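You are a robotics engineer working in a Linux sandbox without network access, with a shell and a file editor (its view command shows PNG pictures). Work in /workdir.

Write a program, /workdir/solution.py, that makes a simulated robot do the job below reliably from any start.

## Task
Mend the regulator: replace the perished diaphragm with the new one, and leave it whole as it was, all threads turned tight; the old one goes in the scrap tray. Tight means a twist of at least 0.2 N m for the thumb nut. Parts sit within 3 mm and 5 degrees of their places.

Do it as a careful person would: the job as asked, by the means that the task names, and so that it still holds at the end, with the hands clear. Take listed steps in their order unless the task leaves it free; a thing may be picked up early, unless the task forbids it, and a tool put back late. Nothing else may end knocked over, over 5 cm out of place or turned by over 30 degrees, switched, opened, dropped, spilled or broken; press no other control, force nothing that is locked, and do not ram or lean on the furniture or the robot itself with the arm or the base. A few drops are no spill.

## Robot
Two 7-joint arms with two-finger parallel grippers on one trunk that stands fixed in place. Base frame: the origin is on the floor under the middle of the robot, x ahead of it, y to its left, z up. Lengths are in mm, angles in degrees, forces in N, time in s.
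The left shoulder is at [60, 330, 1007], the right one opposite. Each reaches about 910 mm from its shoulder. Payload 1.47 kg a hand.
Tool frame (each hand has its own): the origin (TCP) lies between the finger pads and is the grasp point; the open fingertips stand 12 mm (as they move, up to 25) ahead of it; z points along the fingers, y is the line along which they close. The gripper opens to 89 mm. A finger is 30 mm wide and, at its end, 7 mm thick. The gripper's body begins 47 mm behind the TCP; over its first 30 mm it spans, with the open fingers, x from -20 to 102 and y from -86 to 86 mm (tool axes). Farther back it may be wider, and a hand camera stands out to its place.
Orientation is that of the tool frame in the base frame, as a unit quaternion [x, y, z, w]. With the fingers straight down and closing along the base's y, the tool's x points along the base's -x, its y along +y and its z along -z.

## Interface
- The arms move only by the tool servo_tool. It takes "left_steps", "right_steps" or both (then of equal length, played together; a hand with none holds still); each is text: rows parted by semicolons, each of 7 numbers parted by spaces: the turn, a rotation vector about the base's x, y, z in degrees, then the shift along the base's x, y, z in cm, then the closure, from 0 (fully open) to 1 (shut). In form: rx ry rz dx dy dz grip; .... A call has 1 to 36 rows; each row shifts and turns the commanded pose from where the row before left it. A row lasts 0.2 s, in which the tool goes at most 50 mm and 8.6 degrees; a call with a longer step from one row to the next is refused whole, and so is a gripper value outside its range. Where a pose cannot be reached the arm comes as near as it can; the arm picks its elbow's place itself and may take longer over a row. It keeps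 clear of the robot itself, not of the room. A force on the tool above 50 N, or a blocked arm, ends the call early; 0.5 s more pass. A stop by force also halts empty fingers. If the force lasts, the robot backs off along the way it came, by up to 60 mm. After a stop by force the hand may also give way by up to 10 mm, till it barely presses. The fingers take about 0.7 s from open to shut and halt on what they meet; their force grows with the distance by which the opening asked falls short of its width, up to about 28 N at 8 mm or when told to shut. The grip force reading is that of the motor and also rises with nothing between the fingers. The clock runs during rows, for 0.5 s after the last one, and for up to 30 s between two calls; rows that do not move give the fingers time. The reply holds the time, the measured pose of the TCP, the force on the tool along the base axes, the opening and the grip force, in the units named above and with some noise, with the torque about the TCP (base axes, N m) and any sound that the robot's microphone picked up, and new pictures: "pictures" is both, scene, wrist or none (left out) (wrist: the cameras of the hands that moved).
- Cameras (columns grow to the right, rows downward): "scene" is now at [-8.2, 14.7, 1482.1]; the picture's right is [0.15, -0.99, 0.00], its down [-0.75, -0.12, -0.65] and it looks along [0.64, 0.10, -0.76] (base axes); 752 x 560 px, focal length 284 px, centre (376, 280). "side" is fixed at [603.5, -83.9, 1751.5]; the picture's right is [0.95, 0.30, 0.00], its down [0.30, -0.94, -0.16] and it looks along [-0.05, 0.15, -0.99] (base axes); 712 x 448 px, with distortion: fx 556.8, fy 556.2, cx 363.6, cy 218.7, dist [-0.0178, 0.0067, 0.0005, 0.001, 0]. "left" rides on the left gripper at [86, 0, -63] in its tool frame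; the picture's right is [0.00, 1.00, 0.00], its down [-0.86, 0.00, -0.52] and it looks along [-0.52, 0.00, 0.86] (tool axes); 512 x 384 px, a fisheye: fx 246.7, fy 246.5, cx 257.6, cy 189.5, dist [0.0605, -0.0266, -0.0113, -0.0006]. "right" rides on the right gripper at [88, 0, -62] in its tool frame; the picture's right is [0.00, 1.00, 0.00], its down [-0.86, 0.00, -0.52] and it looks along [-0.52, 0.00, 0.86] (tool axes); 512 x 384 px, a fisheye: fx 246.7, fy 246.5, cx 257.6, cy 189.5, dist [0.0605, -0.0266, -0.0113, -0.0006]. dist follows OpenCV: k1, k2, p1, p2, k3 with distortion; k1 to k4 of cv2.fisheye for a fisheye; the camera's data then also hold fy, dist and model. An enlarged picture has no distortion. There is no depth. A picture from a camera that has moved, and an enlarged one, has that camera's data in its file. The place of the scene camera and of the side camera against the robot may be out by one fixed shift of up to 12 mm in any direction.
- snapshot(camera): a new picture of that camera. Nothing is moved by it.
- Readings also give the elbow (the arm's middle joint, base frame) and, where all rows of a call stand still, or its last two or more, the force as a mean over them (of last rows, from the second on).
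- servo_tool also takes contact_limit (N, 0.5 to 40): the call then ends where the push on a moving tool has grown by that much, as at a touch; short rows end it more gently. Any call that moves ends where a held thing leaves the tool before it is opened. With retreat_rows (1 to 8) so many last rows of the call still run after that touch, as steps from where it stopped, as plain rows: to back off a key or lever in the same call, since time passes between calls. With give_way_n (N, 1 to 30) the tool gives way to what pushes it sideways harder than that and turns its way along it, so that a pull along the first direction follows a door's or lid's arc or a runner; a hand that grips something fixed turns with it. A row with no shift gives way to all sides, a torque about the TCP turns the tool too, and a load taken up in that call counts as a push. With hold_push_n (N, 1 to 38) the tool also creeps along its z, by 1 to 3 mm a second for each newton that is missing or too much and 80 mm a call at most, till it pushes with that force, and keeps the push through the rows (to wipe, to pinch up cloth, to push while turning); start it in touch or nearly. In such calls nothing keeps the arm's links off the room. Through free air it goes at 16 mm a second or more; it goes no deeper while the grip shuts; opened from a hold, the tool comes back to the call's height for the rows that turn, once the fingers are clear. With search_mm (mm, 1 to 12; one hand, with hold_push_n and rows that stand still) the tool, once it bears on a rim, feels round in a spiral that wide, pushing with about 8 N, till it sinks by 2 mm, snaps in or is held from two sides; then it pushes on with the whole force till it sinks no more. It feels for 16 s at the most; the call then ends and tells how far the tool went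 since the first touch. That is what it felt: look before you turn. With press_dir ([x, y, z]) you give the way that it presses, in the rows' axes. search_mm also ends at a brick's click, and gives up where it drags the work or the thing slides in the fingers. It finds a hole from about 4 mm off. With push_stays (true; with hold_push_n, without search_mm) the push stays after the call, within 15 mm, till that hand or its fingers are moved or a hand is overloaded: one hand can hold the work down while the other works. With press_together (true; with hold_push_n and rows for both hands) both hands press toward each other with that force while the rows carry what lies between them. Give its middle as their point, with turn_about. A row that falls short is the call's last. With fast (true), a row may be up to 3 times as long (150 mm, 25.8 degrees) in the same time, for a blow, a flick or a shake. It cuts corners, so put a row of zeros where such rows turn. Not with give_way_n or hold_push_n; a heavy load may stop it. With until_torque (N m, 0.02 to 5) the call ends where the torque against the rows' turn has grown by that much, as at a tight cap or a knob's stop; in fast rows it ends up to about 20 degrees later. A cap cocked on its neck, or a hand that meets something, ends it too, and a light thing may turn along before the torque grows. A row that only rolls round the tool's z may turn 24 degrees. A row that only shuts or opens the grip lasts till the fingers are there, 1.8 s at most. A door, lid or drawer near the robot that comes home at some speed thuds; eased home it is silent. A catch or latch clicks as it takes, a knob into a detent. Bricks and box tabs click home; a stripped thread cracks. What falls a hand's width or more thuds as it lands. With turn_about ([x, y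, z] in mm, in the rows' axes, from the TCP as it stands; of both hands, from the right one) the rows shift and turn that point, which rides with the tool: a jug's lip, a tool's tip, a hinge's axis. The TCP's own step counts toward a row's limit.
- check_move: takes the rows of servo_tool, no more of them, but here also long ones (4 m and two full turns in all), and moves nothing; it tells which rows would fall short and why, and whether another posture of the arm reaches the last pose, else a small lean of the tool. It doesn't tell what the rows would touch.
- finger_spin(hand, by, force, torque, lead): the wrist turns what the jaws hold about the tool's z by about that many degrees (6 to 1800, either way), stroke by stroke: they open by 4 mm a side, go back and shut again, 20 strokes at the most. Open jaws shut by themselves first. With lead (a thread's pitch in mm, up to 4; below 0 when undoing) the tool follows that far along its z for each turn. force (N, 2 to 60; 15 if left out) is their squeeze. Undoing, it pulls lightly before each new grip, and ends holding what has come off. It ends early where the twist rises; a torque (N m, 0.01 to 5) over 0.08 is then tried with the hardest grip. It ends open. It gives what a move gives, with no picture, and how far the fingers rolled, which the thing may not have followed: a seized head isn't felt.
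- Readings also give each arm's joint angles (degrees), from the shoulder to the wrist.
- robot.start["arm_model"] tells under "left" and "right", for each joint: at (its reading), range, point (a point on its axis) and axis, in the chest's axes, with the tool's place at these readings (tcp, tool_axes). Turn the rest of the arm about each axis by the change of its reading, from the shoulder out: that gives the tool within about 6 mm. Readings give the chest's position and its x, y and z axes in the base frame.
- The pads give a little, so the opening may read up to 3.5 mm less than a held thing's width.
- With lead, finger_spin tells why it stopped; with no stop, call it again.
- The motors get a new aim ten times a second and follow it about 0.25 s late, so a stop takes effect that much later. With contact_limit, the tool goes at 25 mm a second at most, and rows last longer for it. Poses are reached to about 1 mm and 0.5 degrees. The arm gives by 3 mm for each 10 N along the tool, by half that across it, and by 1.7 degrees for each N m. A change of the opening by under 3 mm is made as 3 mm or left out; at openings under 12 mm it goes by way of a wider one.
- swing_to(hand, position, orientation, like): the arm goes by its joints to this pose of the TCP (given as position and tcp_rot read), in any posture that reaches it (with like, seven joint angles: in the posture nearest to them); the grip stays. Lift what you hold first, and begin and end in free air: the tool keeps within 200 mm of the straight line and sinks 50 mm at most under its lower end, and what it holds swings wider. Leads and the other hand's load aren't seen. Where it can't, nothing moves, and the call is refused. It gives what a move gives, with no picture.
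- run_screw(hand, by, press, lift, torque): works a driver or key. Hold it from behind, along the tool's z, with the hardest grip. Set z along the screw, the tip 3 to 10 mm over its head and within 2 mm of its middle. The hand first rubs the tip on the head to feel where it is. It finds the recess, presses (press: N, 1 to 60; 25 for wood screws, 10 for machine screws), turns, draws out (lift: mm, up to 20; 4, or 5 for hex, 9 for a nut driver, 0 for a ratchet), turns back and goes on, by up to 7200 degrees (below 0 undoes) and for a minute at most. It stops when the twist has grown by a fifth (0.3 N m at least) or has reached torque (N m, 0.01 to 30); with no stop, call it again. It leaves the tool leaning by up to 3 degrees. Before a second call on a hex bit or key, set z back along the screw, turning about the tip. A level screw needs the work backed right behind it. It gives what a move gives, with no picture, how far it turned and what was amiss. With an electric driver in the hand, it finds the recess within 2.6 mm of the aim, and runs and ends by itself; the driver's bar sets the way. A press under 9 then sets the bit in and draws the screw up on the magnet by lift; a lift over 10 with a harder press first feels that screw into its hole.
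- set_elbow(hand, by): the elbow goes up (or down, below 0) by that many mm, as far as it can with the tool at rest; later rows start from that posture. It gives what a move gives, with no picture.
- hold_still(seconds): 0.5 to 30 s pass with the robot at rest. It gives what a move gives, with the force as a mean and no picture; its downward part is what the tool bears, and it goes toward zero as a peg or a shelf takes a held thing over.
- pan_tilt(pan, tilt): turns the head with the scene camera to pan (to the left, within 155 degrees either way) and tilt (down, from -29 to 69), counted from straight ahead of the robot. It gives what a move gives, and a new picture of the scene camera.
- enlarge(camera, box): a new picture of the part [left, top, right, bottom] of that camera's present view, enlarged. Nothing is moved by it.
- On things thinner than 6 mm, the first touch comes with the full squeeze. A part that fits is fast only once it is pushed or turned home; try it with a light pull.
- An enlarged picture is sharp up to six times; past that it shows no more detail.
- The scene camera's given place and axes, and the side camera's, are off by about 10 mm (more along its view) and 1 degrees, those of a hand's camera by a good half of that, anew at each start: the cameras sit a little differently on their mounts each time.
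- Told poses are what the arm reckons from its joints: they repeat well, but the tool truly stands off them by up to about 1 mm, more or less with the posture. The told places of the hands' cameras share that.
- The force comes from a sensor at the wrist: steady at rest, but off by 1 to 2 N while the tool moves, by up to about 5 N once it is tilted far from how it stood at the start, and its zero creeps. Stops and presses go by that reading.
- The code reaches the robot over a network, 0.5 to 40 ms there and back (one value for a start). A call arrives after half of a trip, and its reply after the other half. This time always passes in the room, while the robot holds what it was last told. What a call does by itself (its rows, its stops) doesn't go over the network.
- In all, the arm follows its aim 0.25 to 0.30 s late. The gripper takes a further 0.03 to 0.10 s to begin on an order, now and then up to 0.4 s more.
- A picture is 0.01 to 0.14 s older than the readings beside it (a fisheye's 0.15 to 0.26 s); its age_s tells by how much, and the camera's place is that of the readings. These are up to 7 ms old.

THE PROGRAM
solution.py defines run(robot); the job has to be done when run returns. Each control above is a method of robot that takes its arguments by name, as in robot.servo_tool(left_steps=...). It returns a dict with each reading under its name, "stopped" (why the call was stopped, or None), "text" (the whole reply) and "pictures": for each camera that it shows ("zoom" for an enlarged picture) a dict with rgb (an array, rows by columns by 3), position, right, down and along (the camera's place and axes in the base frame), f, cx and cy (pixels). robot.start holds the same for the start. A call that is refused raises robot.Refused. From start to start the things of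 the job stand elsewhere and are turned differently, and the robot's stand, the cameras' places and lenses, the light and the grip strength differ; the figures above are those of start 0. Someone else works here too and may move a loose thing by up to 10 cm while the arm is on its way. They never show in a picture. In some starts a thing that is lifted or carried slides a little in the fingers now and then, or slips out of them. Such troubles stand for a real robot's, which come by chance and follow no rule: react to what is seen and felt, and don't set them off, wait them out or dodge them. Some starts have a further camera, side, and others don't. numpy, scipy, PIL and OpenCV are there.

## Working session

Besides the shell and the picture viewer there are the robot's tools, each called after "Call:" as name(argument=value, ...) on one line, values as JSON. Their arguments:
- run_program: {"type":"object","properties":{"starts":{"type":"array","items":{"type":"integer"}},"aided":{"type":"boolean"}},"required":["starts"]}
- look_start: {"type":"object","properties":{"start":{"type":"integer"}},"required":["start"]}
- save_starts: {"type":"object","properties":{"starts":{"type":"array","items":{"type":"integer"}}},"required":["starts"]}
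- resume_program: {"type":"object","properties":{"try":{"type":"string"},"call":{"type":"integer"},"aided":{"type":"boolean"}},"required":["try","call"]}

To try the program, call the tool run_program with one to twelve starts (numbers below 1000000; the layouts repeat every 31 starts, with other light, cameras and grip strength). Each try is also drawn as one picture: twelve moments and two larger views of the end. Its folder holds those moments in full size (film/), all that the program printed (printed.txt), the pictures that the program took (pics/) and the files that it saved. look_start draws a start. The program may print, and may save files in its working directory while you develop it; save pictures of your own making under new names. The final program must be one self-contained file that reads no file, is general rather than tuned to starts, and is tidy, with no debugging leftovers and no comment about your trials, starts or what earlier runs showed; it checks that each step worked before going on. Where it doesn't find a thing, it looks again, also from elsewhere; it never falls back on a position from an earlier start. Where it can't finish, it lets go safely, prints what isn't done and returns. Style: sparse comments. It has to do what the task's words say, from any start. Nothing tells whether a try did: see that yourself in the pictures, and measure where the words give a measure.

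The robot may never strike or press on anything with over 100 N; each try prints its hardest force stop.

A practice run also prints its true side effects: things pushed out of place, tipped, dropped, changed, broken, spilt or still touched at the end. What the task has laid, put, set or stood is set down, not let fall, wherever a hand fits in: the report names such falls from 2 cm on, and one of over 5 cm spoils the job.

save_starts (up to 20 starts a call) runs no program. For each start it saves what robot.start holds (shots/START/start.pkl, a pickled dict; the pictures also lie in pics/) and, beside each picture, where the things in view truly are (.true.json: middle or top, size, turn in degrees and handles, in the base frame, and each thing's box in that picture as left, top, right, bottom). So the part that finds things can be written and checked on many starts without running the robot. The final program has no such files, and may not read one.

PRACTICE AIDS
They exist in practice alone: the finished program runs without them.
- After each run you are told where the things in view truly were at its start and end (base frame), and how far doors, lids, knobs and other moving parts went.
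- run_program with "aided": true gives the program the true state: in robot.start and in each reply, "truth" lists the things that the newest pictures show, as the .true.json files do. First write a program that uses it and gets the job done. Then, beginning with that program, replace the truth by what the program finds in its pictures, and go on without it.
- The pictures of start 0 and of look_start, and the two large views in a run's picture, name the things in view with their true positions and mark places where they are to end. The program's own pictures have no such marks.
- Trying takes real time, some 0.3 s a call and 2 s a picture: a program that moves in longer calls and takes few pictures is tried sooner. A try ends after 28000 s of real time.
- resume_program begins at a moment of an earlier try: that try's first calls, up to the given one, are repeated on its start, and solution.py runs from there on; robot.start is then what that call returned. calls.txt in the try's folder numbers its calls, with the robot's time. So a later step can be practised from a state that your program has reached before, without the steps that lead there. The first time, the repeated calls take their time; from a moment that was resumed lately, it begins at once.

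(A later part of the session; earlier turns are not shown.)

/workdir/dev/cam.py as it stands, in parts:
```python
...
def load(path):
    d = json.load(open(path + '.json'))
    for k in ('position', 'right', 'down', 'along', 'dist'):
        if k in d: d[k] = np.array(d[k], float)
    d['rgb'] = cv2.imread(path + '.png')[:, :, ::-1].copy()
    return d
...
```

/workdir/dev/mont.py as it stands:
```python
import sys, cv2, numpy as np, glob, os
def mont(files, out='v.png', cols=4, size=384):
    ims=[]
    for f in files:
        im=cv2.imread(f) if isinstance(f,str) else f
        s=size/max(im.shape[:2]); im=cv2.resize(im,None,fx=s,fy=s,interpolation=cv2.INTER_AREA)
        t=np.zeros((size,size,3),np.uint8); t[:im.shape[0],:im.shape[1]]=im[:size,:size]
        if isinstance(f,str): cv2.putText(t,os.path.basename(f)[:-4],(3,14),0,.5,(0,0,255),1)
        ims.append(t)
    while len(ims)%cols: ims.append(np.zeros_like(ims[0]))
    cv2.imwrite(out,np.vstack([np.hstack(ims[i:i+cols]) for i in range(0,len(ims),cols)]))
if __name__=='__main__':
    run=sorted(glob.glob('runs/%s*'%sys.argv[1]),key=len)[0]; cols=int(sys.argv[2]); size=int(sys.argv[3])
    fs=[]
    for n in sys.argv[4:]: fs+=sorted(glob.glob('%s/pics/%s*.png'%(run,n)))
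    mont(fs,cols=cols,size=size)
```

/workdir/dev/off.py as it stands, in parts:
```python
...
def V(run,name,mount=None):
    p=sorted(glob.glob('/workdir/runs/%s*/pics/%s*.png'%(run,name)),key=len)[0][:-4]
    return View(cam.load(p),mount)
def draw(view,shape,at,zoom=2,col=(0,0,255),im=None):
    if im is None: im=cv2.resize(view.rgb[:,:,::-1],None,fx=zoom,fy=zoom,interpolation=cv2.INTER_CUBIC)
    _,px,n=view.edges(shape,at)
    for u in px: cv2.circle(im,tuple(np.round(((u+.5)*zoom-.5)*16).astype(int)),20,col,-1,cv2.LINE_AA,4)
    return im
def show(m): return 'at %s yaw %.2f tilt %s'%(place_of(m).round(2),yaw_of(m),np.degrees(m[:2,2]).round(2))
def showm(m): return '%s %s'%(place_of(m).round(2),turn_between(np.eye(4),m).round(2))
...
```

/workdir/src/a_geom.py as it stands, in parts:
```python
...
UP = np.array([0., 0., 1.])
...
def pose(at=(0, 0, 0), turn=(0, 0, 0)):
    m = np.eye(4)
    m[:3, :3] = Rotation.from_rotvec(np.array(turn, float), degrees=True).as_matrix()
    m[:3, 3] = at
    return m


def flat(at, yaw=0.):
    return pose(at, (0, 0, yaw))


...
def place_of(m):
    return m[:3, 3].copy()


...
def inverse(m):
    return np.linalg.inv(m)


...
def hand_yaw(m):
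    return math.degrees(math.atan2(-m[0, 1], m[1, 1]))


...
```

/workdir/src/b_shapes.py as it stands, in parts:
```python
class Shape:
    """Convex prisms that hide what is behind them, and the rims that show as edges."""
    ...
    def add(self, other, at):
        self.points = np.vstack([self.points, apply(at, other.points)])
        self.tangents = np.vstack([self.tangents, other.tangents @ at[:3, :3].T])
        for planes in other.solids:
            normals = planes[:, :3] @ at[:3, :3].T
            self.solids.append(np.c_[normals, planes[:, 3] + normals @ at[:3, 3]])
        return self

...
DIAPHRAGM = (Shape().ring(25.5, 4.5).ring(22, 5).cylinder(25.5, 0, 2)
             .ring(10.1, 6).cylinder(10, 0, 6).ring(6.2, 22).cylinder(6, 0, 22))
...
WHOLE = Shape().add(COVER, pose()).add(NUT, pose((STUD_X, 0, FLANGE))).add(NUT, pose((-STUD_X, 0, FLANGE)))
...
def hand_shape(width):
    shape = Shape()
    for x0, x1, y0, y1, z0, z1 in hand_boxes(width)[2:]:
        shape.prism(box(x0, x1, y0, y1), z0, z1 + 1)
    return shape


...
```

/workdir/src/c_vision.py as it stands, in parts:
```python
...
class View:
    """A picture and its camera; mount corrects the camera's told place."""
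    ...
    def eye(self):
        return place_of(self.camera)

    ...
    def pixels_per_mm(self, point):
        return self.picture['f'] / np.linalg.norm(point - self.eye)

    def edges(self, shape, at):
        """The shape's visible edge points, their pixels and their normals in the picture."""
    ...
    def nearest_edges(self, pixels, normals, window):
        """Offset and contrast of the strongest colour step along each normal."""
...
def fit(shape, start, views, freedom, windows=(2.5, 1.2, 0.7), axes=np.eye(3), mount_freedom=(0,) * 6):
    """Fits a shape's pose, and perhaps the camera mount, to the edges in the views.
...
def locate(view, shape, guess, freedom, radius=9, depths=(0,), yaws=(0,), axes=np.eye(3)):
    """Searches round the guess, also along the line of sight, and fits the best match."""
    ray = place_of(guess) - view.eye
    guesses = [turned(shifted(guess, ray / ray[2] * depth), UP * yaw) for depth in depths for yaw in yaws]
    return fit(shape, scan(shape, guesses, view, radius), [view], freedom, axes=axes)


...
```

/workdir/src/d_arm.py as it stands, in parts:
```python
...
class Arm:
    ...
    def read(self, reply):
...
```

View /workdir/v.png

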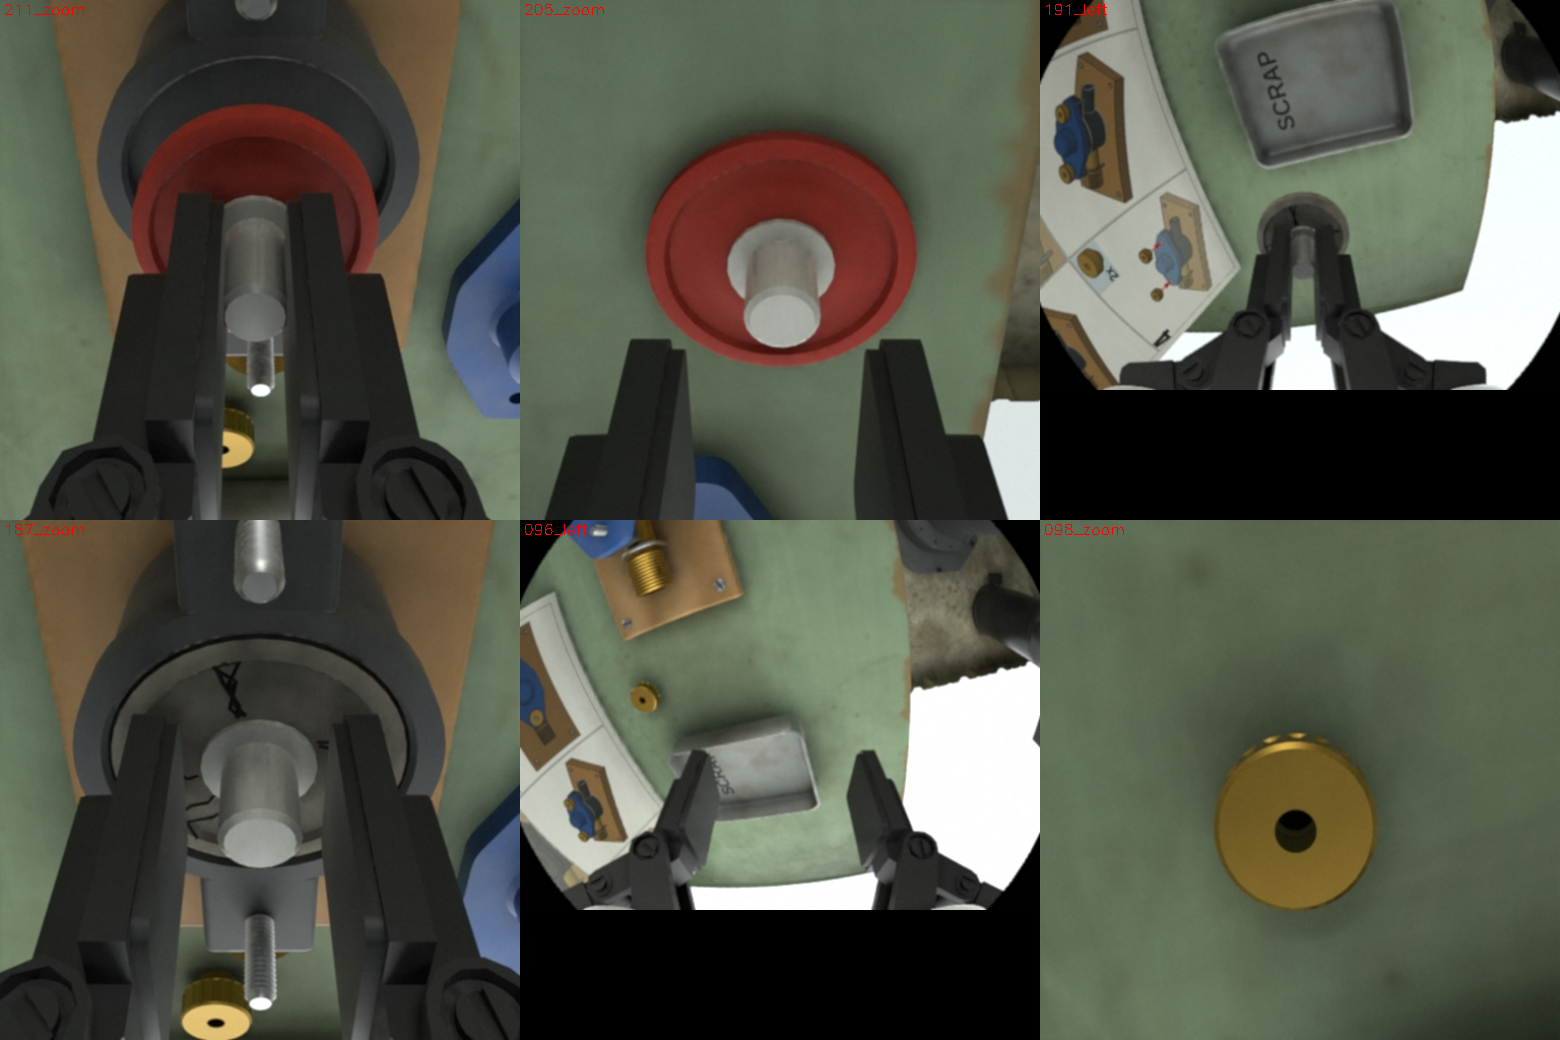

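```bash
cd /workdir && sed -n '48,60p;90,100p' runs/014_start0/calls.txt | cut -c1-260; cat runs/014_start0/printed.txt | head; cat dev/e6.py | head -80
```

```text
48 93.4 s servo_tool
49 97.5 s servo_tool
50 101.6 s servo_tool
51 105.6 s servo_tool
52 109.8 s servo_tool
53 114.3 s servo_tool
54 118.4 s servo_tool
55 119.5 s servo_tool
56 123.1 s servo_tool
57 127.3 s servo_tool
58 131.4 s servo_tool
59 135.5 s servo_tool
60 139.5 s servo_tool
90 221.2 s servo_tool
91 225.3 s servo_tool
92 229.6 s servo_tool
93 233.8 s servo_tool
94 237.8 s servo_tool
95 241.8 s servo_tool
96 245.9 s servo_tool
97 249.9 s servo_tool
98 254.1 s servo_tool
99 258.1 s servo_tool
100 262.3 s servo_tool
def run(robot):
    a = Arm(robot, 'right', G(50)); b = Arm(robot, 'left')
    a.off = np.zeros(3); b.off = np.zeros(3)
    a.move([600, -150, 900]); a.move([500, -330, 950])
    b.grip = G(40)
    b.move([600, 100, 950], upright(90)); b.say('left')
    b.move([655, 10, 875], rest=2); b.say('left')
    robot.enlarge(camera='left', box=[156, 40, 356, 240])
    place(b, [655, -20, 860], upright(90))
    robot.enlarge(camera='left', box=[156, 120, 356, 320])
    b.jaws(24)
    b.move(b.cp + [0, 0, -31], step=5, contact_limit=4); b.say('down')
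    b.jaws(0); b.say('shut')
    robot.enlarge(camera='left', box=[156, 120, 356, 320])
    for i in range(4):
        b.move(b.cp + [0, 0, 2], rest=2); b.say('lift')
    b.move(b.cp + [0, 0, 40], rest=2); b.say('lift')
    robot.enlarge(camera='left', box=[156, 120, 356, 320]); tell(robot, 'left', ('diaph',))
    b.move([655, 130, 900], upright(0), rest=2); b.say()
    b.move([655, 250, 900], upright(0), rest=2, pictures='wrist'); b.say()
    robot.enlarge(camera='left', box=[106, 40, 406, 340])
    setdown(b, (655, 250), 778, 0, 26)
    robot.enlarge(camera='left', box=[136, 80, 376, 320]); tell(robot, 'left', ('diaph',))
    b.move([655, 250, 900], rest=2)
    robot.enlarge(camera='left', box=[136, 40, 376, 280])
    b.move([480, 330, 980])
    a.grip = G(40)
    a.move([655, -50, 950]); a.move([655, -50, 870], rest=2)
    robot.enlarge(camera='right', box=[156, 40, 356, 240])
    a.move([608, -227, 870]); a.move([608, -227, 820], rest=2)
    robot.enlarge(camera='right', box=[156, 40, 356, 240])
    place(a, [607.6, -196.7, 805], upright(-90))
    robot.enlarge(camera='right', box=[156, 120, 356, 320])
    a.jaws(24)
    a.move(a.cp + [0, 0, -31], step=5, contact_limit=4); a.say('down')
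    a.jaws(0); a.say('shut')
    a.move(a.cp + [0, 0, 100], rest=2)
    robot.enlarge(camera='right', box=[156, 120, 356, 320]); tell(robot, 'right', ('diaph',))
    place(a, [654.5, -19.8, 860], upright(-90))
    robot.enlarge(camera='right', box=[156, 120, 356, 320])
    a.move(a.cp + [0, 0, -20]); a.say()
    a.move(a.cp + [0, 0, -20], step=2, contact_limit=3); a.say('in')
    for i in range(4):
        a.move(a.cp + [0, 0, -1.5], rest=2); a.say('press')
    a.move(a.cp + [0, 0, 6]); a.jaws(26); a.move(a.cp + [0, 0, 45])
    a.move([655, -50, 870], rest=2)
    robot.enlarge(camera='right', box=[156, 40, 356, 240]); tell(robot, 'right', ('diaph',))
    # cover
    a.grip = G(50)
    a.move([550.6, 59.6, 870]); a.move([550.6, 59.6, 830], rest=2)
    robot.enlarge(camera='right', box=[136, 20, 376, 260])
    place(a, [550.6, 89.6, 810], upright(-89.8))
    a.move(a.cp + [0, 0, -35], step=5, contact_limit=4); a.say('down')
    a.jaws(0); a.say('shut')
    a.move(a.cp + [0, 0, 110], rest=2)
    place(a, [654.3, -19.9, 865], upright(-89.8))
    robot.enlarge(camera='right', box=[136, 80, 376, 320]); tell(robot, 'right', ('cover',))
    a.move(a.cp + [0, 0, -36], step=2, contact_limit=4); a.say('in')
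    for i in range(3):
        a.move(a.cp + [0, 0, -1.5], rest=2); a.say('press')
    a.move(a.cp + [0, 0, 4.5]); a.jaws(50); a.move(a.cp + [0, 0, 45])
    robot.enlarge(camera='right', box=[136, 60, 376, 300]); tell(robot, 'right', ('cover',))
    # nut
    a.grip = G(40)
    a.move([559.4, -89.4, 880]); place(a, [559.4, -89.4, 800], upright(-89.9))
    robot.enlarge(camera='right', box=[156, 120, 356, 320])
    a.move(a.cp + [0, 0, -33], step=5, contact_limit=4); a.say('down')
    a.jaws(0); a.say('shut')
    a.move(a.cp + [0, 0, 110], rest=2)
    place(a, [654.5, -63.8, 860], upright(-90))
    robot.enlarge(camera='right', box=[156, 120, 356, 320]); tell(robot)
```

```bash
cd /workdir && ls runs/001_start0/pics runs/003_start0/pics runs/004_start0/pics | grep png | tr '\n' ' '; cat dev/e7.py dev/e8.py | head -70; cat dev/cam.py
```

```text
000_left.png 000_right.png 000_scene.png 000_side.png 001_zoom.png 002_zoom.png 003_zoom.png 004_zoom.png 005_zoom.png 000_left.png 000_right.png 000_scene.png 000_side.png 043_zoom.png 046_right.png 046_scene.png 047_zoom.png 048_zoom.png 049_zoom.png 050_right.png 000_left.png 000_right.png 000_scene.png 000_side.png 012_zoom.png 013_right.png 016_right.png 019_right.png 020_zoom.png def cover(robot):
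    r = robot.snapshot(camera='right'); t = truth(r, 'regulator cover')[0]; print('   cover', t['centre'], t['yaw'], t['tilt']); return t
def probe(a, p, R, depth, tag):
    place(a, p, R, n=4)
    p0 = a.p.copy()
    a.move(a.cp + [0, 0, -depth], step=2, contact_limit=4); p1 = a.p.copy(); f1 = a.f
    a.move(a.cp + [0, 0, -3], rest=2)
    print(tag, 'from', p0, 'touch', p1, f1, 'press', a.p, a.f, a.t)
def run(robot):
    a = Arm(robot, 'right', G(50))
    a.off = np.zeros(3)
    a.move([550.6, 89.6, 870]); place(a, [550.6, 89.6, 810], upright(-89.8), n=2)
    a.move(a.cp + [0, 0, -35], step=5, contact_limit=4); cover(robot)
    a.jaws(0); a.say('shut'); cover(robot)
    a.move(a.cp + [0, 0, 110], rest=2); t = cover(robot)
    a.move([654.3, -19.9, 865]); t = cover(robot)
    dy = -90 - t['yaw']
    for off, dyaw in (((2, 0), 0), ((0, 1.4), 0), ((0, 0), 2), ((0.8, 0), 0), ((0, 0), 0)):
        probe(a, [654.3 + off[0], -19.9 + off[1], 857], upright(-89.8 + dy + dyaw), 26, 'cover %s %s' % (off, dyaw))
        t = cover(robot); dy = -90 - t['yaw'] + (a.yaw() + 89.8)
        if off != (0, 0) or dyaw: a.move([*a.cp[:2], 857], step=4)
    a.move(a.cp + [0, 0, 3]); a.jaws(50); a.move(a.cp + [0, 0, 45]); cover(robot)
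    a.grip = G(40)
    a.move([559.4, -89.4, 880]); place(a, [559.4, -89.4, 800], upright(-89.9), n=2)
    a.move(a.cp + [0, 0, -33], step=5, contact_limit=4)
    a.jaws(0)
    a.move(a.cp + [0, 0, 110], rest=2); a.move([654.5, -63.8, 860])
    for off in ((2.2, 0), (0, 1.5), (1.0, 0), (0, 0)):
        probe(a, [654.5 + off[0], -63.8 + off[1], 850], upright(-90), 14, 'nut %s' % (off,))
        tell(robot)
        if off != (0, 0): a.move([*a.cp[:2], 850], step=4)
    a.rows([[0, 0, -22.5, 0, 0, 0, 1]] * 2 + still(1)); a.say('half'); tell(robot)
    op = G(33)
    for i in range(32):
        a.rows([[0, 0, 0, 0, 0, 0.3 - 0.025, 1]] + still(op) + [[0, 0, 22.5, 0, 0, 0, op]] * 4 + still(op) + still(1))
        z0 = a.p[2]; c0, R0 = a.cp, a.cR
        r = a.rows([[0, 0, -15, 0, 0, -0.05, 1]] * 6 + still(1), until_torque=0.15); print('turned', i, a.last['time'], z0, 'rise %.1f' % (a.p[2] - z0), a.p, 'yaw %.1f' % a.yaw(), a.f, a.t, a.w, extra(a.last))
        if i in (0, 1, 3, 12): tell(robot)
        if r['stopped']: break
    for i in range(8):
        a.rows(still(1, 3)); a.say('hold')
        if abs(a.t[2]) > 0.33: break
        a.rows([[0, 0, -1.5, 0, 0, 0, 1]] + still(1)); a.say('more')
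    tell(robot)
    a.jaws(36); a.say('open'); a.move(a.cp + [0, 0, 40]); tell(robot)
def nut(robot):
    r = robot.enlarge(camera='right', box=[226, 190, 286, 250]); t = [t for t in truth(r, 'thumb nut') if t['centre'][1] < -40]; return t[0]['yaw'] if t else None
def run(robot):
    a = Arm(robot, 'right', G(36))
    a.off = np.array([0.2, 0.6, 0.6])
    a.move([600, -100, 950], upright(-90))
    place(a, [654.6, -63.8, 870], upright(-90), n=3)
    a.move(a.cp + [0, 0, -34], step=5, contact_limit=5)
    a.jaws(0); a.say('shut')
    def steps(d, n, lim):
        for i in range(n):
            a.rows([[0, 0, d, 0, 0, 0, 1]] + still(1, 2)); t1 = a.t[2]
            ts = []
            for k in range(2):
                a.read(robot.hold_still(seconds=0.5)); ts.append(float(a.t[2]))
            print('step', d, 'cmd %.1f' % math.degrees(math.atan2(*a.cR.apply([-1, 0, 0])[1::-1])), 'yaw %.1f' % a.yaw(), 'tq', t1, ts, 'nut', nut(robot), a.w, extra(a.last))
            if abs(t1) > lim: break
    steps(2, 10, 0.7)
    a.rows([[0, 0, 10, 0, 0, 0, 1]] + still(1, 2))
    steps(-3, 22, 0.62)
    steps(3, 10, 0.9)
    a.jaws(36); a.move(a.cp + [0, 0, 40])
import json, numpy as np, cv2
def load(path):
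    d = json.load(open(path + '.json'))
    for k in ('position', 'right', 'down', 'along', 'dist'):
        if k in d: d[k] = np.array(d[k], float)
    d['rgb'] = cv2.imread(path + '.png')[:, :, ::-1].copy()
    return d
def project(c, P):
    q = (np.asarray(P, float) - c['position']) @ np.array([c['right'], c['down'], c['along']]).T
    x, y, z = q[..., 0], q[..., 1], q[..., 2]
    fy = c.get('fy', c['f'])
    if c.get('model') == 'fisheye':
        r = np.hypot(x, y) + 1e-9; th = np.arctan2(r, z); k = c['dist']
        s = th * (1 + k[0] * th**2 + k[1] * th**4 + k[2] * th**6 + k[3] * th**8) / r
        u, v = x * s, y * s
    else:
        u, v = x / z, y / z
        if 'dist' in c:
            k1, k2, p1, p2, k3 = c['dist']; r2 = u * u + v * v; s = 1 + k1 * r2 + k2 * r2**2 + k3 * r2**3
            u, v = u * s + 2 * p1 * u * v + p2 * (r2 + 2 * u * u), v * s + p1 * (r2 + 2 * v * v) + 2 * p2 * u * v
    return np.stack([c['f'] * u + c['cx'], fy * v + c['cy']], -1)
def ortho(c, x0, x1, y0, y1, z, res):
    xs = np.arange(x1, x0, -res); ys = np.arange(y1, y0, -res)
    Y, X = np.meshgrid(ys, xs)
    uv = project(c, np.stack([X, Y, np.full_like(X, z)], -1)).astype(np.float32)
    return cv2.remap(c['rgb'], uv[..., 0], uv[..., 1], cv2.INTER_CUBIC)
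```

```bash
cd /workdir && python3 dev/mont.py 001_start0 3 560 001 002 003 004 005; ls runs/010_start0 runs/011_start0; head -c 3500 runs/011_start0/printed.txt
```

```text
runs/010_start0:
calls.txt
film
film.png
pics
printed.txt
solution.py

runs/011_start0:
calls.txt
film
film.png
pics
printed.txt
solution.py
  placed 1 t=5.7 p [654.8 -63.6 869.9] yaw -89.6 tilt [ 0.08 -0.08] f [0.2 0.1 0.1] tq [-0.01  0.01  0.  ] w 36.0 0.1 q [ 45.  46. -32.  73.  24.  68. -79.] 
shut t=8.8 p [654.6 -63.5 836. ] yaw -90.1 tilt [ 0.08 -0.08] f [-0.1  0.3  0.2] tq [-0.05  0.04 -0.01] w 24.8 27.8 q [ 46.  48. -32.  75.  26.  64. -79.] 
step 2 cmd -88.0 yaw -88.1 tq -0.04 [0.0, -0.02] nut -88.0 24.8 
step 2 cmd -86.0 yaw -86.0 tq -0.04 [-0.02, -0.03] nut -86.0 24.8 
step 2 cmd -84.0 yaw -83.8 tq -0.03 [-0.02, -0.02] nut -84.0 24.8 
step 2 cmd -82.0 yaw -81.9 tq -0.03 [-0.02, -0.02] nut -82.0 24.8 
step 2 cmd -80.0 yaw -79.9 tq -0.02 [-0.02, -0.01] nut -80.0 24.8 
step 2 cmd -78.0 yaw -78.0 tq -0.03 [-0.02, -0.02] nut -78.0 24.8 
step 2 cmd -76.0 yaw -75.8 tq -0.01 [-0.01, 0.0] nut -76.0 24.8 
step 2 cmd -74.0 yaw -73.7 tq -0.02 [-0.01, -0.01] nut -74.0 24.8 
step 2 cmd -72.0 yaw -71.8 tq -0.03 [-0.03, -0.02] nut -72.0 24.8 
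step 2 cmd -70.0 yaw -69.9 tq -0.01 [-0.01, -0.01] nut -70.0 24.8 
step -3 cmd -63.0 yaw -62.6 tq 0.02 [0.0, -0.03] nut -63.0 24.8 
step -3 cmd -66.0 yaw -65.8 tq 0.01 [0.01, 0.01] nut -66.0 24.8 
step -3 cmd -69.0 yaw -68.8 tq 0.02 [0.03, 0.02] nut -69.0 24.8 
step -3 cmd -72.0 yaw -71.9 tq 0.02 [0.02, 0.01] nut -72.0 24.8 
step -3 cmd -75.0 yaw -74.6 tq 0.02 [0.02, 0.02] nut -74.0 24.8 
step -3 cmd -78.0 yaw -77.8 tq 0.04 [0.03, 0.03] nut -78.0 24.8 
step -3 cmd -81.0 yaw -81.1 tq 0.04 [0.04, 0.04] nut -81.0 24.8 
step -3 cmd -84.0 yaw -83.7 tq 0.05 [0.04, 0.04] nut -83.0 24.8 
step -3 cmd -87.0 yaw -86.6 tq 0.04 [0.03, 0.03] nut -86.0 24.8 
step -3 cmd -90.0 yaw -89.8 tq 0.05 [0.04, 0.01] nut -90.0 24.8 
step -3 cmd -93.0 yaw -92.9 tq 0.07 [0.04, 0.02] nut -93.0 24.8 
step -3 cmd -96.0 yaw -95.9 tq 0.13 [0.08, 0.07] nut -96.0 24.8 
step -3 cmd -99.0 yaw -98.8 tq 0.09 [0.07, 0.07] nut -98.0 24.8 
step -3 cmd -102.0 yaw -101.8 tq 0.17 [0.11, 0.05] nut -101.0 24.8 
step -3 cmd -105.0 yaw -104.5 tq 0.23 [0.08, 0.09] nut -104.0 24.8 
step -3 cmd -108.0 yaw -107.7 tq 0.19 [0.06, 0.14] nut -106.0 24.8 
step -3 cmd -111.0 yaw -110.7 tq 0.26 [0.18, 0.04] nut -108.0 24.8 
step -3 cmd -114.0 yaw -113.7 tq 0.25 [0.14, 0.11] nut -110.0 25.2 
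step -3 cmd -117.0 yaw -116.5 tq 0.13 [0.2, 0.15] nut -111.0 25.2 
step -3 cmd -120.0 yaw -119.5 tq 0.16 [0.1, 0.07] nut -111.0 25.7 
step -3 cmd -123.0 yaw -122.6 tq 0.2 [0.14, 0.12] nut -112.0 25.7 
step -3 cmd -126.0 yaw -125.7 tq 0.19 [0.06, 0.06] nut -112.0 25.7 
step 3 cmd -123.0 yaw -123.0 tq -0.11 [-0.02, 0.05] nut -112.0 25.7 
step 3 cmd -120.0 yaw -120.0 tq -0.02 [0.08, 0.1] nut -112.0 25.7 
step 3 cmd -117.0 yaw -116.9 tq 0.04 [0.06, 0.09] nut -112.0 25.2 
step 3 cmd -114.0 yaw -113.8 tq 0.0 [0.0, 0.1] nut -112.0 24.8 
step 3 cmd -111.0 yaw -111.0 tq -0.2 [-0.05, 0.02] nut -111.0 24.8 
step 3 cmd -108.0 yaw -107.8 tq -0.23 [-0.05, -0.08] nut -110.0 24.8 
step 3 cmd -105.0 yaw -105.0 tq -0.23 [-0.09, -0.09] nut -107.0 24.8 
step 3 cmd -102.0 yaw -102.0 tq -0.16 [-0.09, -0.06] nut -104.0 24.8 
step 3 cmd -99.0 yaw -99.2 tq -0.11 [0.0, -0.05] nut -101.0 24.8 
step 3 cmd -96.0 yaw -95.9 tq -0.1 [-0.02, -0.05] nut -98.0 24.8 
```

View /workdir/v.png

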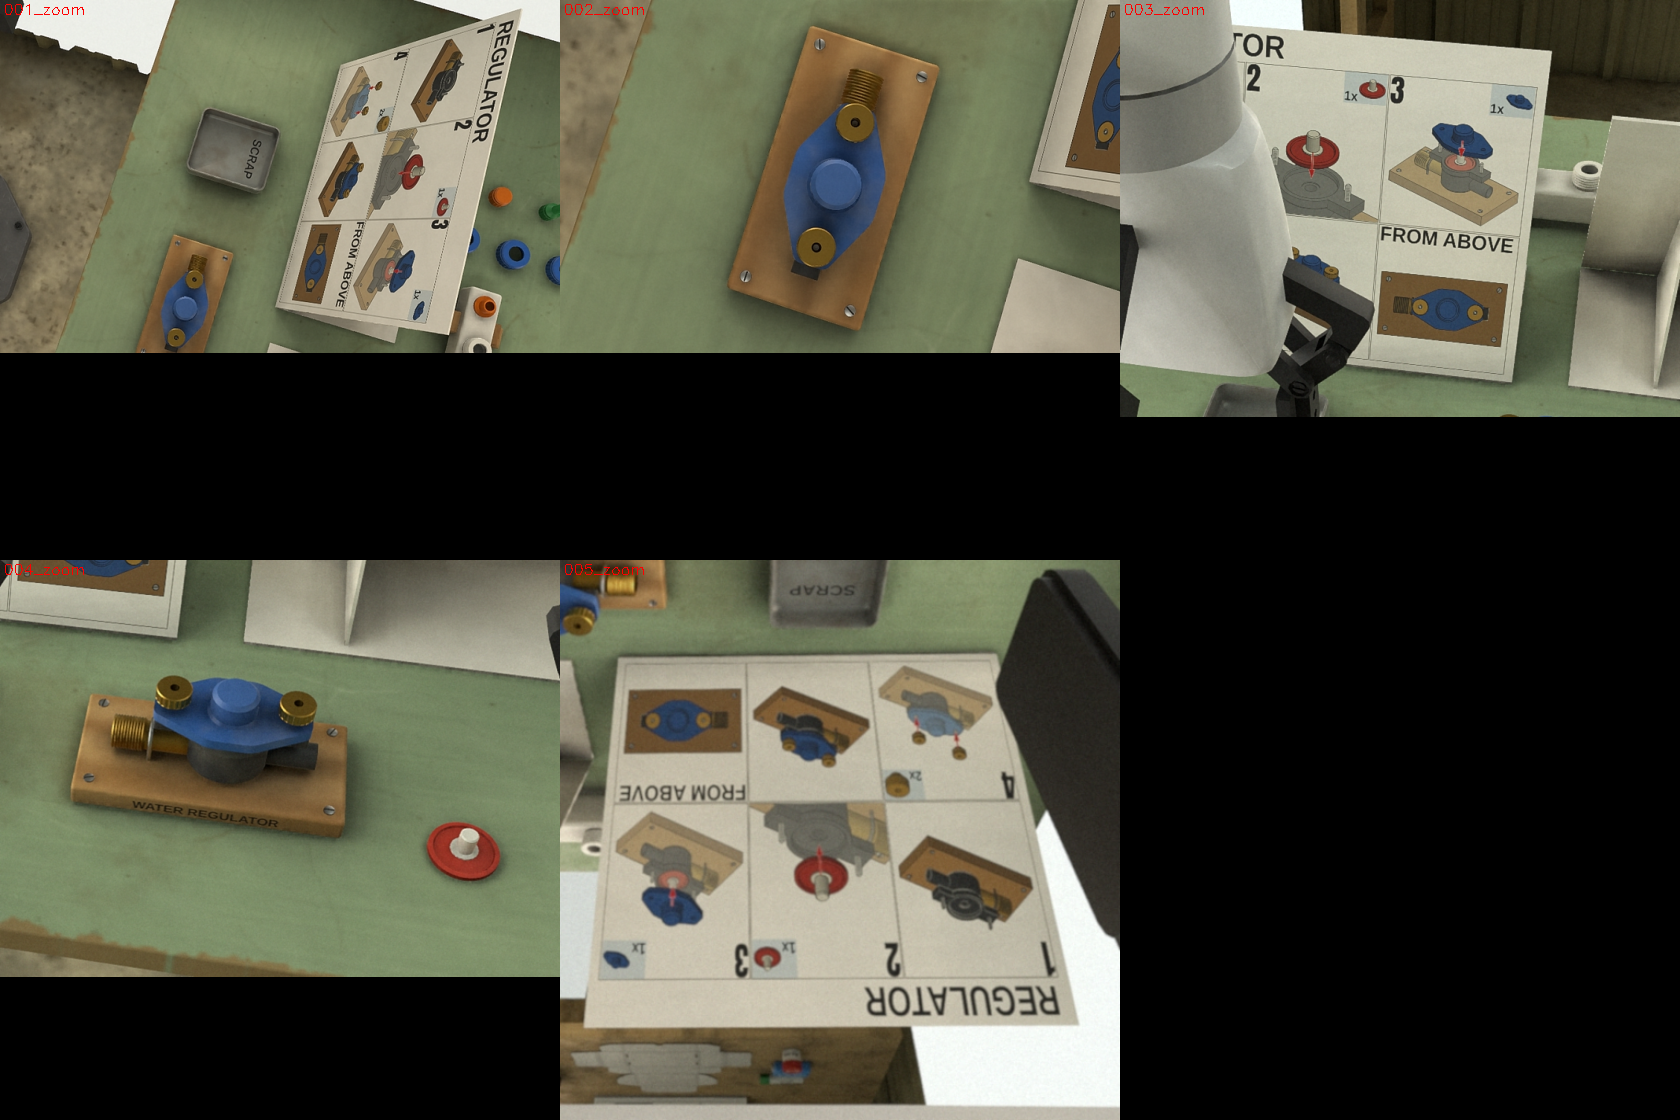

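```bash
cd /workdir && cat > dev/o9.py <<'EOF'
exec(open('/workdir/dev/off.py').read())
from mont import mont
def calib(run, names, seat, m):
    views=[V(run,n,pose(m)) for n in names]
    s,sup=fit(WHOLE,seat,views,(5,5,0,0,0,2),(2.5,1.2,.7,.7),mount_freedom=(5,5,5,.7,.7,.7))
    print(show(s),round(sup,2),showm(views[0].mount)); return views[0].mount
M={}
M['0r']=calib('014_start0',['009','012','014','017','019'],flat((654.7,-20.9,799.7),90.6),(-3.2,9,-8.9))
M['0l']=calib('014_start0',['027','030','032','035','037'],flat((654.2,-21.3,799.7),90.4),(-2.9,3.6,13))
M['6l']=calib('014_start6',['009','012','014','017','019'],flat((655.7,28.9,800.1),89.4),(.1,1.4,9.6))
M['6r']=calib('014_start6',['028','030','033','036','038'],flat((655.5,30.1,800.1),90.4),(-.5,-3.8,5.3))
pickle.dump(M,open('dev/m14.pkl','wb'))
EOF
python3 dev/o9.py; ls runs/014_start0/pics/*.png | xargs -n1 basename | tr '\n' ' '; cat runs/014_start6/pics/211_zoom.json
```

```text
at [654.69 -20.9  799.7 ] yaw 90.58 tilt [0. 0.] 0.66 [-3.18  9.03 -8.94] [-0.13  0.29 -0.39]
at [654.24 -21.28 799.7 ] yaw 90.40 tilt [0. 0.] 0.74 [-2.92  3.56 12.98] [ 0.01  0.24 -0.57]
at [655.69  28.92 800.1 ] yaw 89.51 tilt [0. 0.] 0.73 [-0.08  1.44  9.59] [-0.57 -0.42  0.32]
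at [655.51  30.12 800.1 ] yaw 90.32 tilt [0. 0.] 0.66 [-0.25 -3.81  5.28] [-0.15 -0.7  -0.5 ]
000_left.png 000_right.png 000_scene.png 000_side.png 006_scene.png 007_zoom.png 009_zoom.png 012_zoom.png 014_zoom.png 017_zoom.png 019_zoom.png 027_zoom.png 030_zoom.png 032_zoom.png 035_zoom.png 037_zoom.png 040_scene.png 041_zoom.png 042_scene.png 043_zoom.png 045_zoom.png 049_zoom.png 098_scene.png 099_zoom.png 101_zoom.png 104_zoom.png 149_scene.png 150_zoom.png 152_zoom.png 155_zoom.png 165_scene.png 166_zoom.png 168_zoom.png 171_zoom.png 175_left.png 182_zoom.png 184_scene.png 185_zoom.png 187_zoom.png 189_zoom.png 195_zoom.png 202_zoom.png 205_zoom.png 207_zoom.png 213_zoom.png 220_zoom.png 222_zoom.png 225_zoom.png 232_zoom.png 269_zoom.png 272_zoom.png 275_zoom.png 281_zoom.png 318_zoom.png {"position": [654.8, -58.3, 912.7], "right": [-0.9999, 0.0177, -0.0012], "down": [0.0145, 0.8568, 0.5156], "along": [0.0102, 0.5155, -0.8569], "f": 649.2, "cx": 246.5, "cy": 105.2, "age_s": 0.217}
```

```bash
cd /workdir && cat > dev/o10.py <<'EOF'
exec(open('/workdir/dev/off.py').read())
from mont import mont
M=pickle.load(open('dev/m14.pkl','rb'))
CIT={}
def tool_of(v,run,side):
    l=View(cam.load(f'/workdir/runs/{run}/pics/000_{side}'))
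    st=pickle.load(open('shots/%s/start.pkl'%run.split('start')[1],'rb'))
    at=np.eye(4); at[:3,:3]=Rotation.from_quat(st[side+'_tcp_rot']).as_matrix(); at[:3,3]=st[side+'_position']
    return v.told@inverse(inverse(at)@l.told)
def W(run,name,side,width):
    v=V(run,name,M[run[-1]+side[0]]); v.tool=tool_of(v,run,side); v.blockers.add(hand_shape(width),v.tool); return v
if __name__=='__main__':
  ims=[]
  for run,name,side in (('014_start6','211','left'),('014_start0','195','right')):
    v=W(run,name,side,11); print(show(v.tool))
    g=flat(place_of(v.tool)-UP*34)
    at,s=locate(v,DIAPHRAGM,g,(3,1,1.5,.5,2,0),8,(-6,0,6),(0,),v.tool[:3,:3]); print(showm(inverse(v.tool)@at),s)
    ims.append(draw(v,DIAPHRAGM,at))
    at,s=fit(DIAPHRAGM,g,[v],(3,1,1.5,.5,2,0),axes=v.tool[:3,:3]); print(showm(inverse(v.tool)@at),s)
    ims.append(draw(v,DIAPHRAGM,at))
  mont(ims,cols=2,size=800)
EOF
python3 dev/o10.py
```

```text
at [655.76  27.52 848.95] yaw -90.90 tilt [ 0.01 -0.05]
[-0.04 -0.99 34.7 ] [-126.    127.99   -0.67] 0.3611111111111111
[-0.62 -0.57 35.35] [ 126.12 -128.1    -0.25] 0.38461538461538464
at [655.92 -22.18 847.75] yaw 90.44 tilt [ 0.04 -0.16]
[ 0.86 -0.05 35.11] [126.61 127.57   0.39] 0.5405405405405406
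[ 1.38 -0.29 33.8 ] [-126.16 -127.11    1.24] 0.5700934579439252
```

View /workdir/v.png

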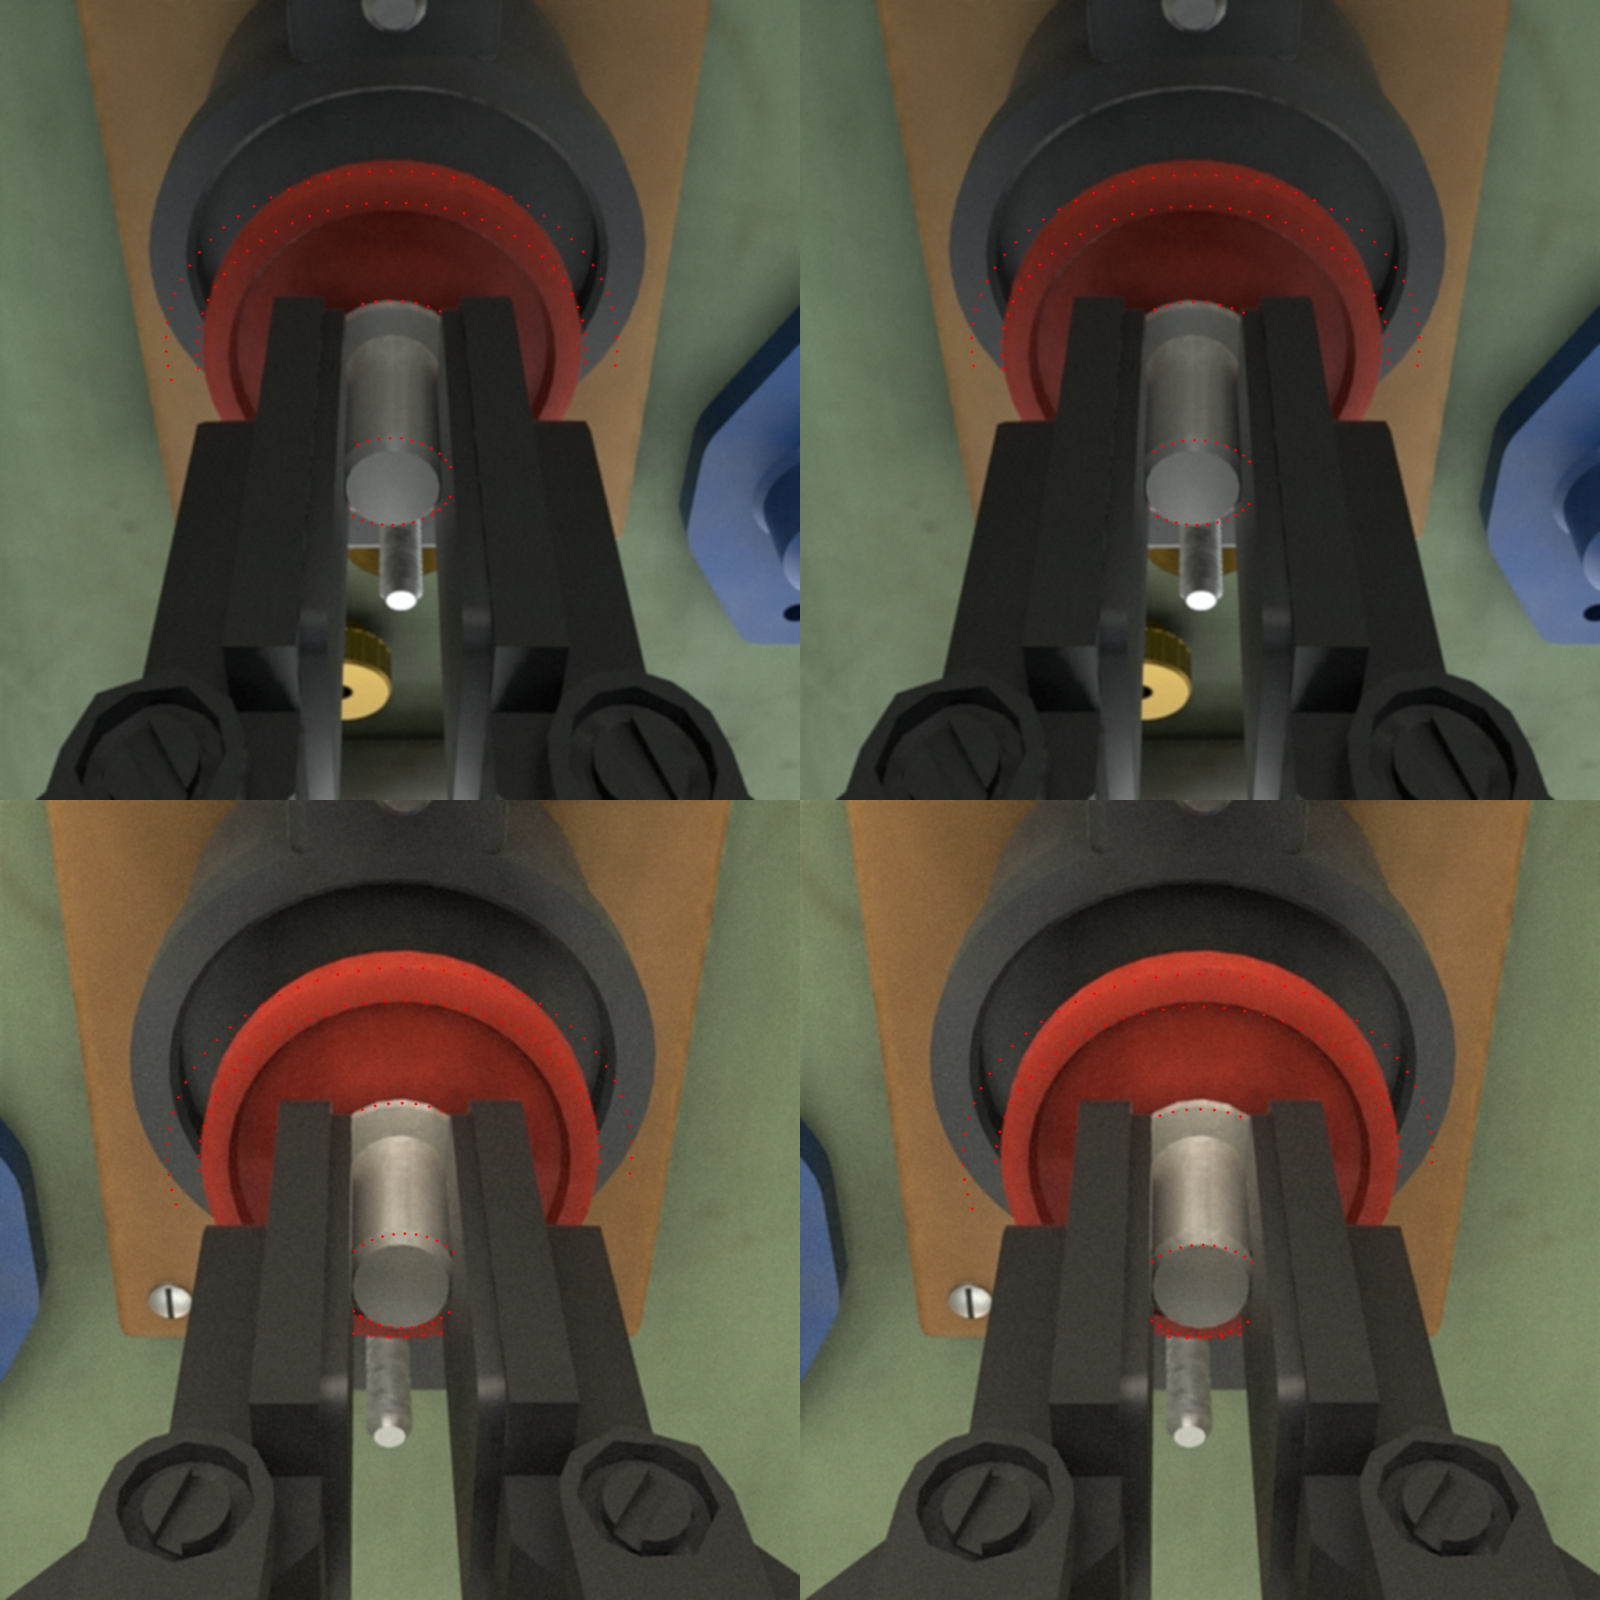

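```bash
cd /workdir && cat > dev/o11.py <<'EOF'
__name__='x'
exec(open('/workdir/dev/o10.py').read())
import copy
def scaled(sh,sx,sy):
    s=Shape(); k=np.array([sx,sy,1.]); s.points=sh.points*k; s.tangents=sh.tangents*k
    s.solids=[np.c_[p[:,:3]/k,p[:,3]] for p in sh.solids]; return s
def dims(build,d,cases,free,iters=2,step=None,ims=None):
    d=np.array(d,float); step=np.ones(len(d))*.1 if step is None else np.array(step)
    ats=[a for v,a in cases]
    def cost(d):
        sh=build(*d); tot=0;n=0
        for (v,_),at in zip(cases,ats):
            p,px,nn=v.edges(sh,at); sc=v.pixels_per_mm(place_of(at)); o,c=v.nearest_edges(px,nn,1.*sc)
            w=np.clip((c-.5)/2.5,0,1); tot+=(w*np.exp(-.5*(o/sc/.25)**2)).sum(); n+=len(p)
        return tot/n
    for it in range(iters):
        ats=[fit(build(*d),a,[v],free,axes=v.tool[:3,:3])[0] for (v,_),a in zip(cases,ats)]
        for k in range(len(d)):
            ds=np.arange(-15,15.1)*step[k]; cs=[cost(d+e*np.eye(len(d))[k]) for e in ds]; d[k]+=ds[np.argmax(cs)]
        print(d.round(3),round(cost(d),3))
    for (v,_),a in zip(cases,ats):
        a,s=fit(build(*d),a,[v],free,axes=v.tool[:3,:3]); print('  ',show(a),place_of(inverse(v.tool)@a).round(2),round(s,2))
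        if ims is not None: ims.append(draw(v,build(*d),a,col=(0,255,255)))
if len(sys.argv)>1:
  ims=[]
  for run,name,side in (('014_start6','211','left'),('014_start0','195','right')):
    v=W(run,name,side,11)
    g=flat(place_of(v.tool)-UP*34.5,hand_yaw(v.tool))
    dims(lambda a,b:scaled(DIAPHRAGM,a,b),[1.05,.85],[(v,g)],(3,1,1.5,0,0,0),3,[.005,.005],ims)
  mont(ims,cols=2,size=800)
EOF
python3 dev/o11.py 1
```

```text
[1.055 0.845] 0.526
[1.055 0.845] 0.528
[1.06 0.84] 0.531
   at [656.68  27.92 813.66] yaw 89.11 tilt [0. 0.] [-0.45 -0.91 35.29] 0.7
[1.04  0.855] 0.485
[1.005 0.86 ] 0.564
[1.005 0.86 ] 0.581
   at [655.84 -21.81 812.07] yaw -89.57 tilt [0. 0.] [ 0.47 -0.1  35.67] 0.81
```

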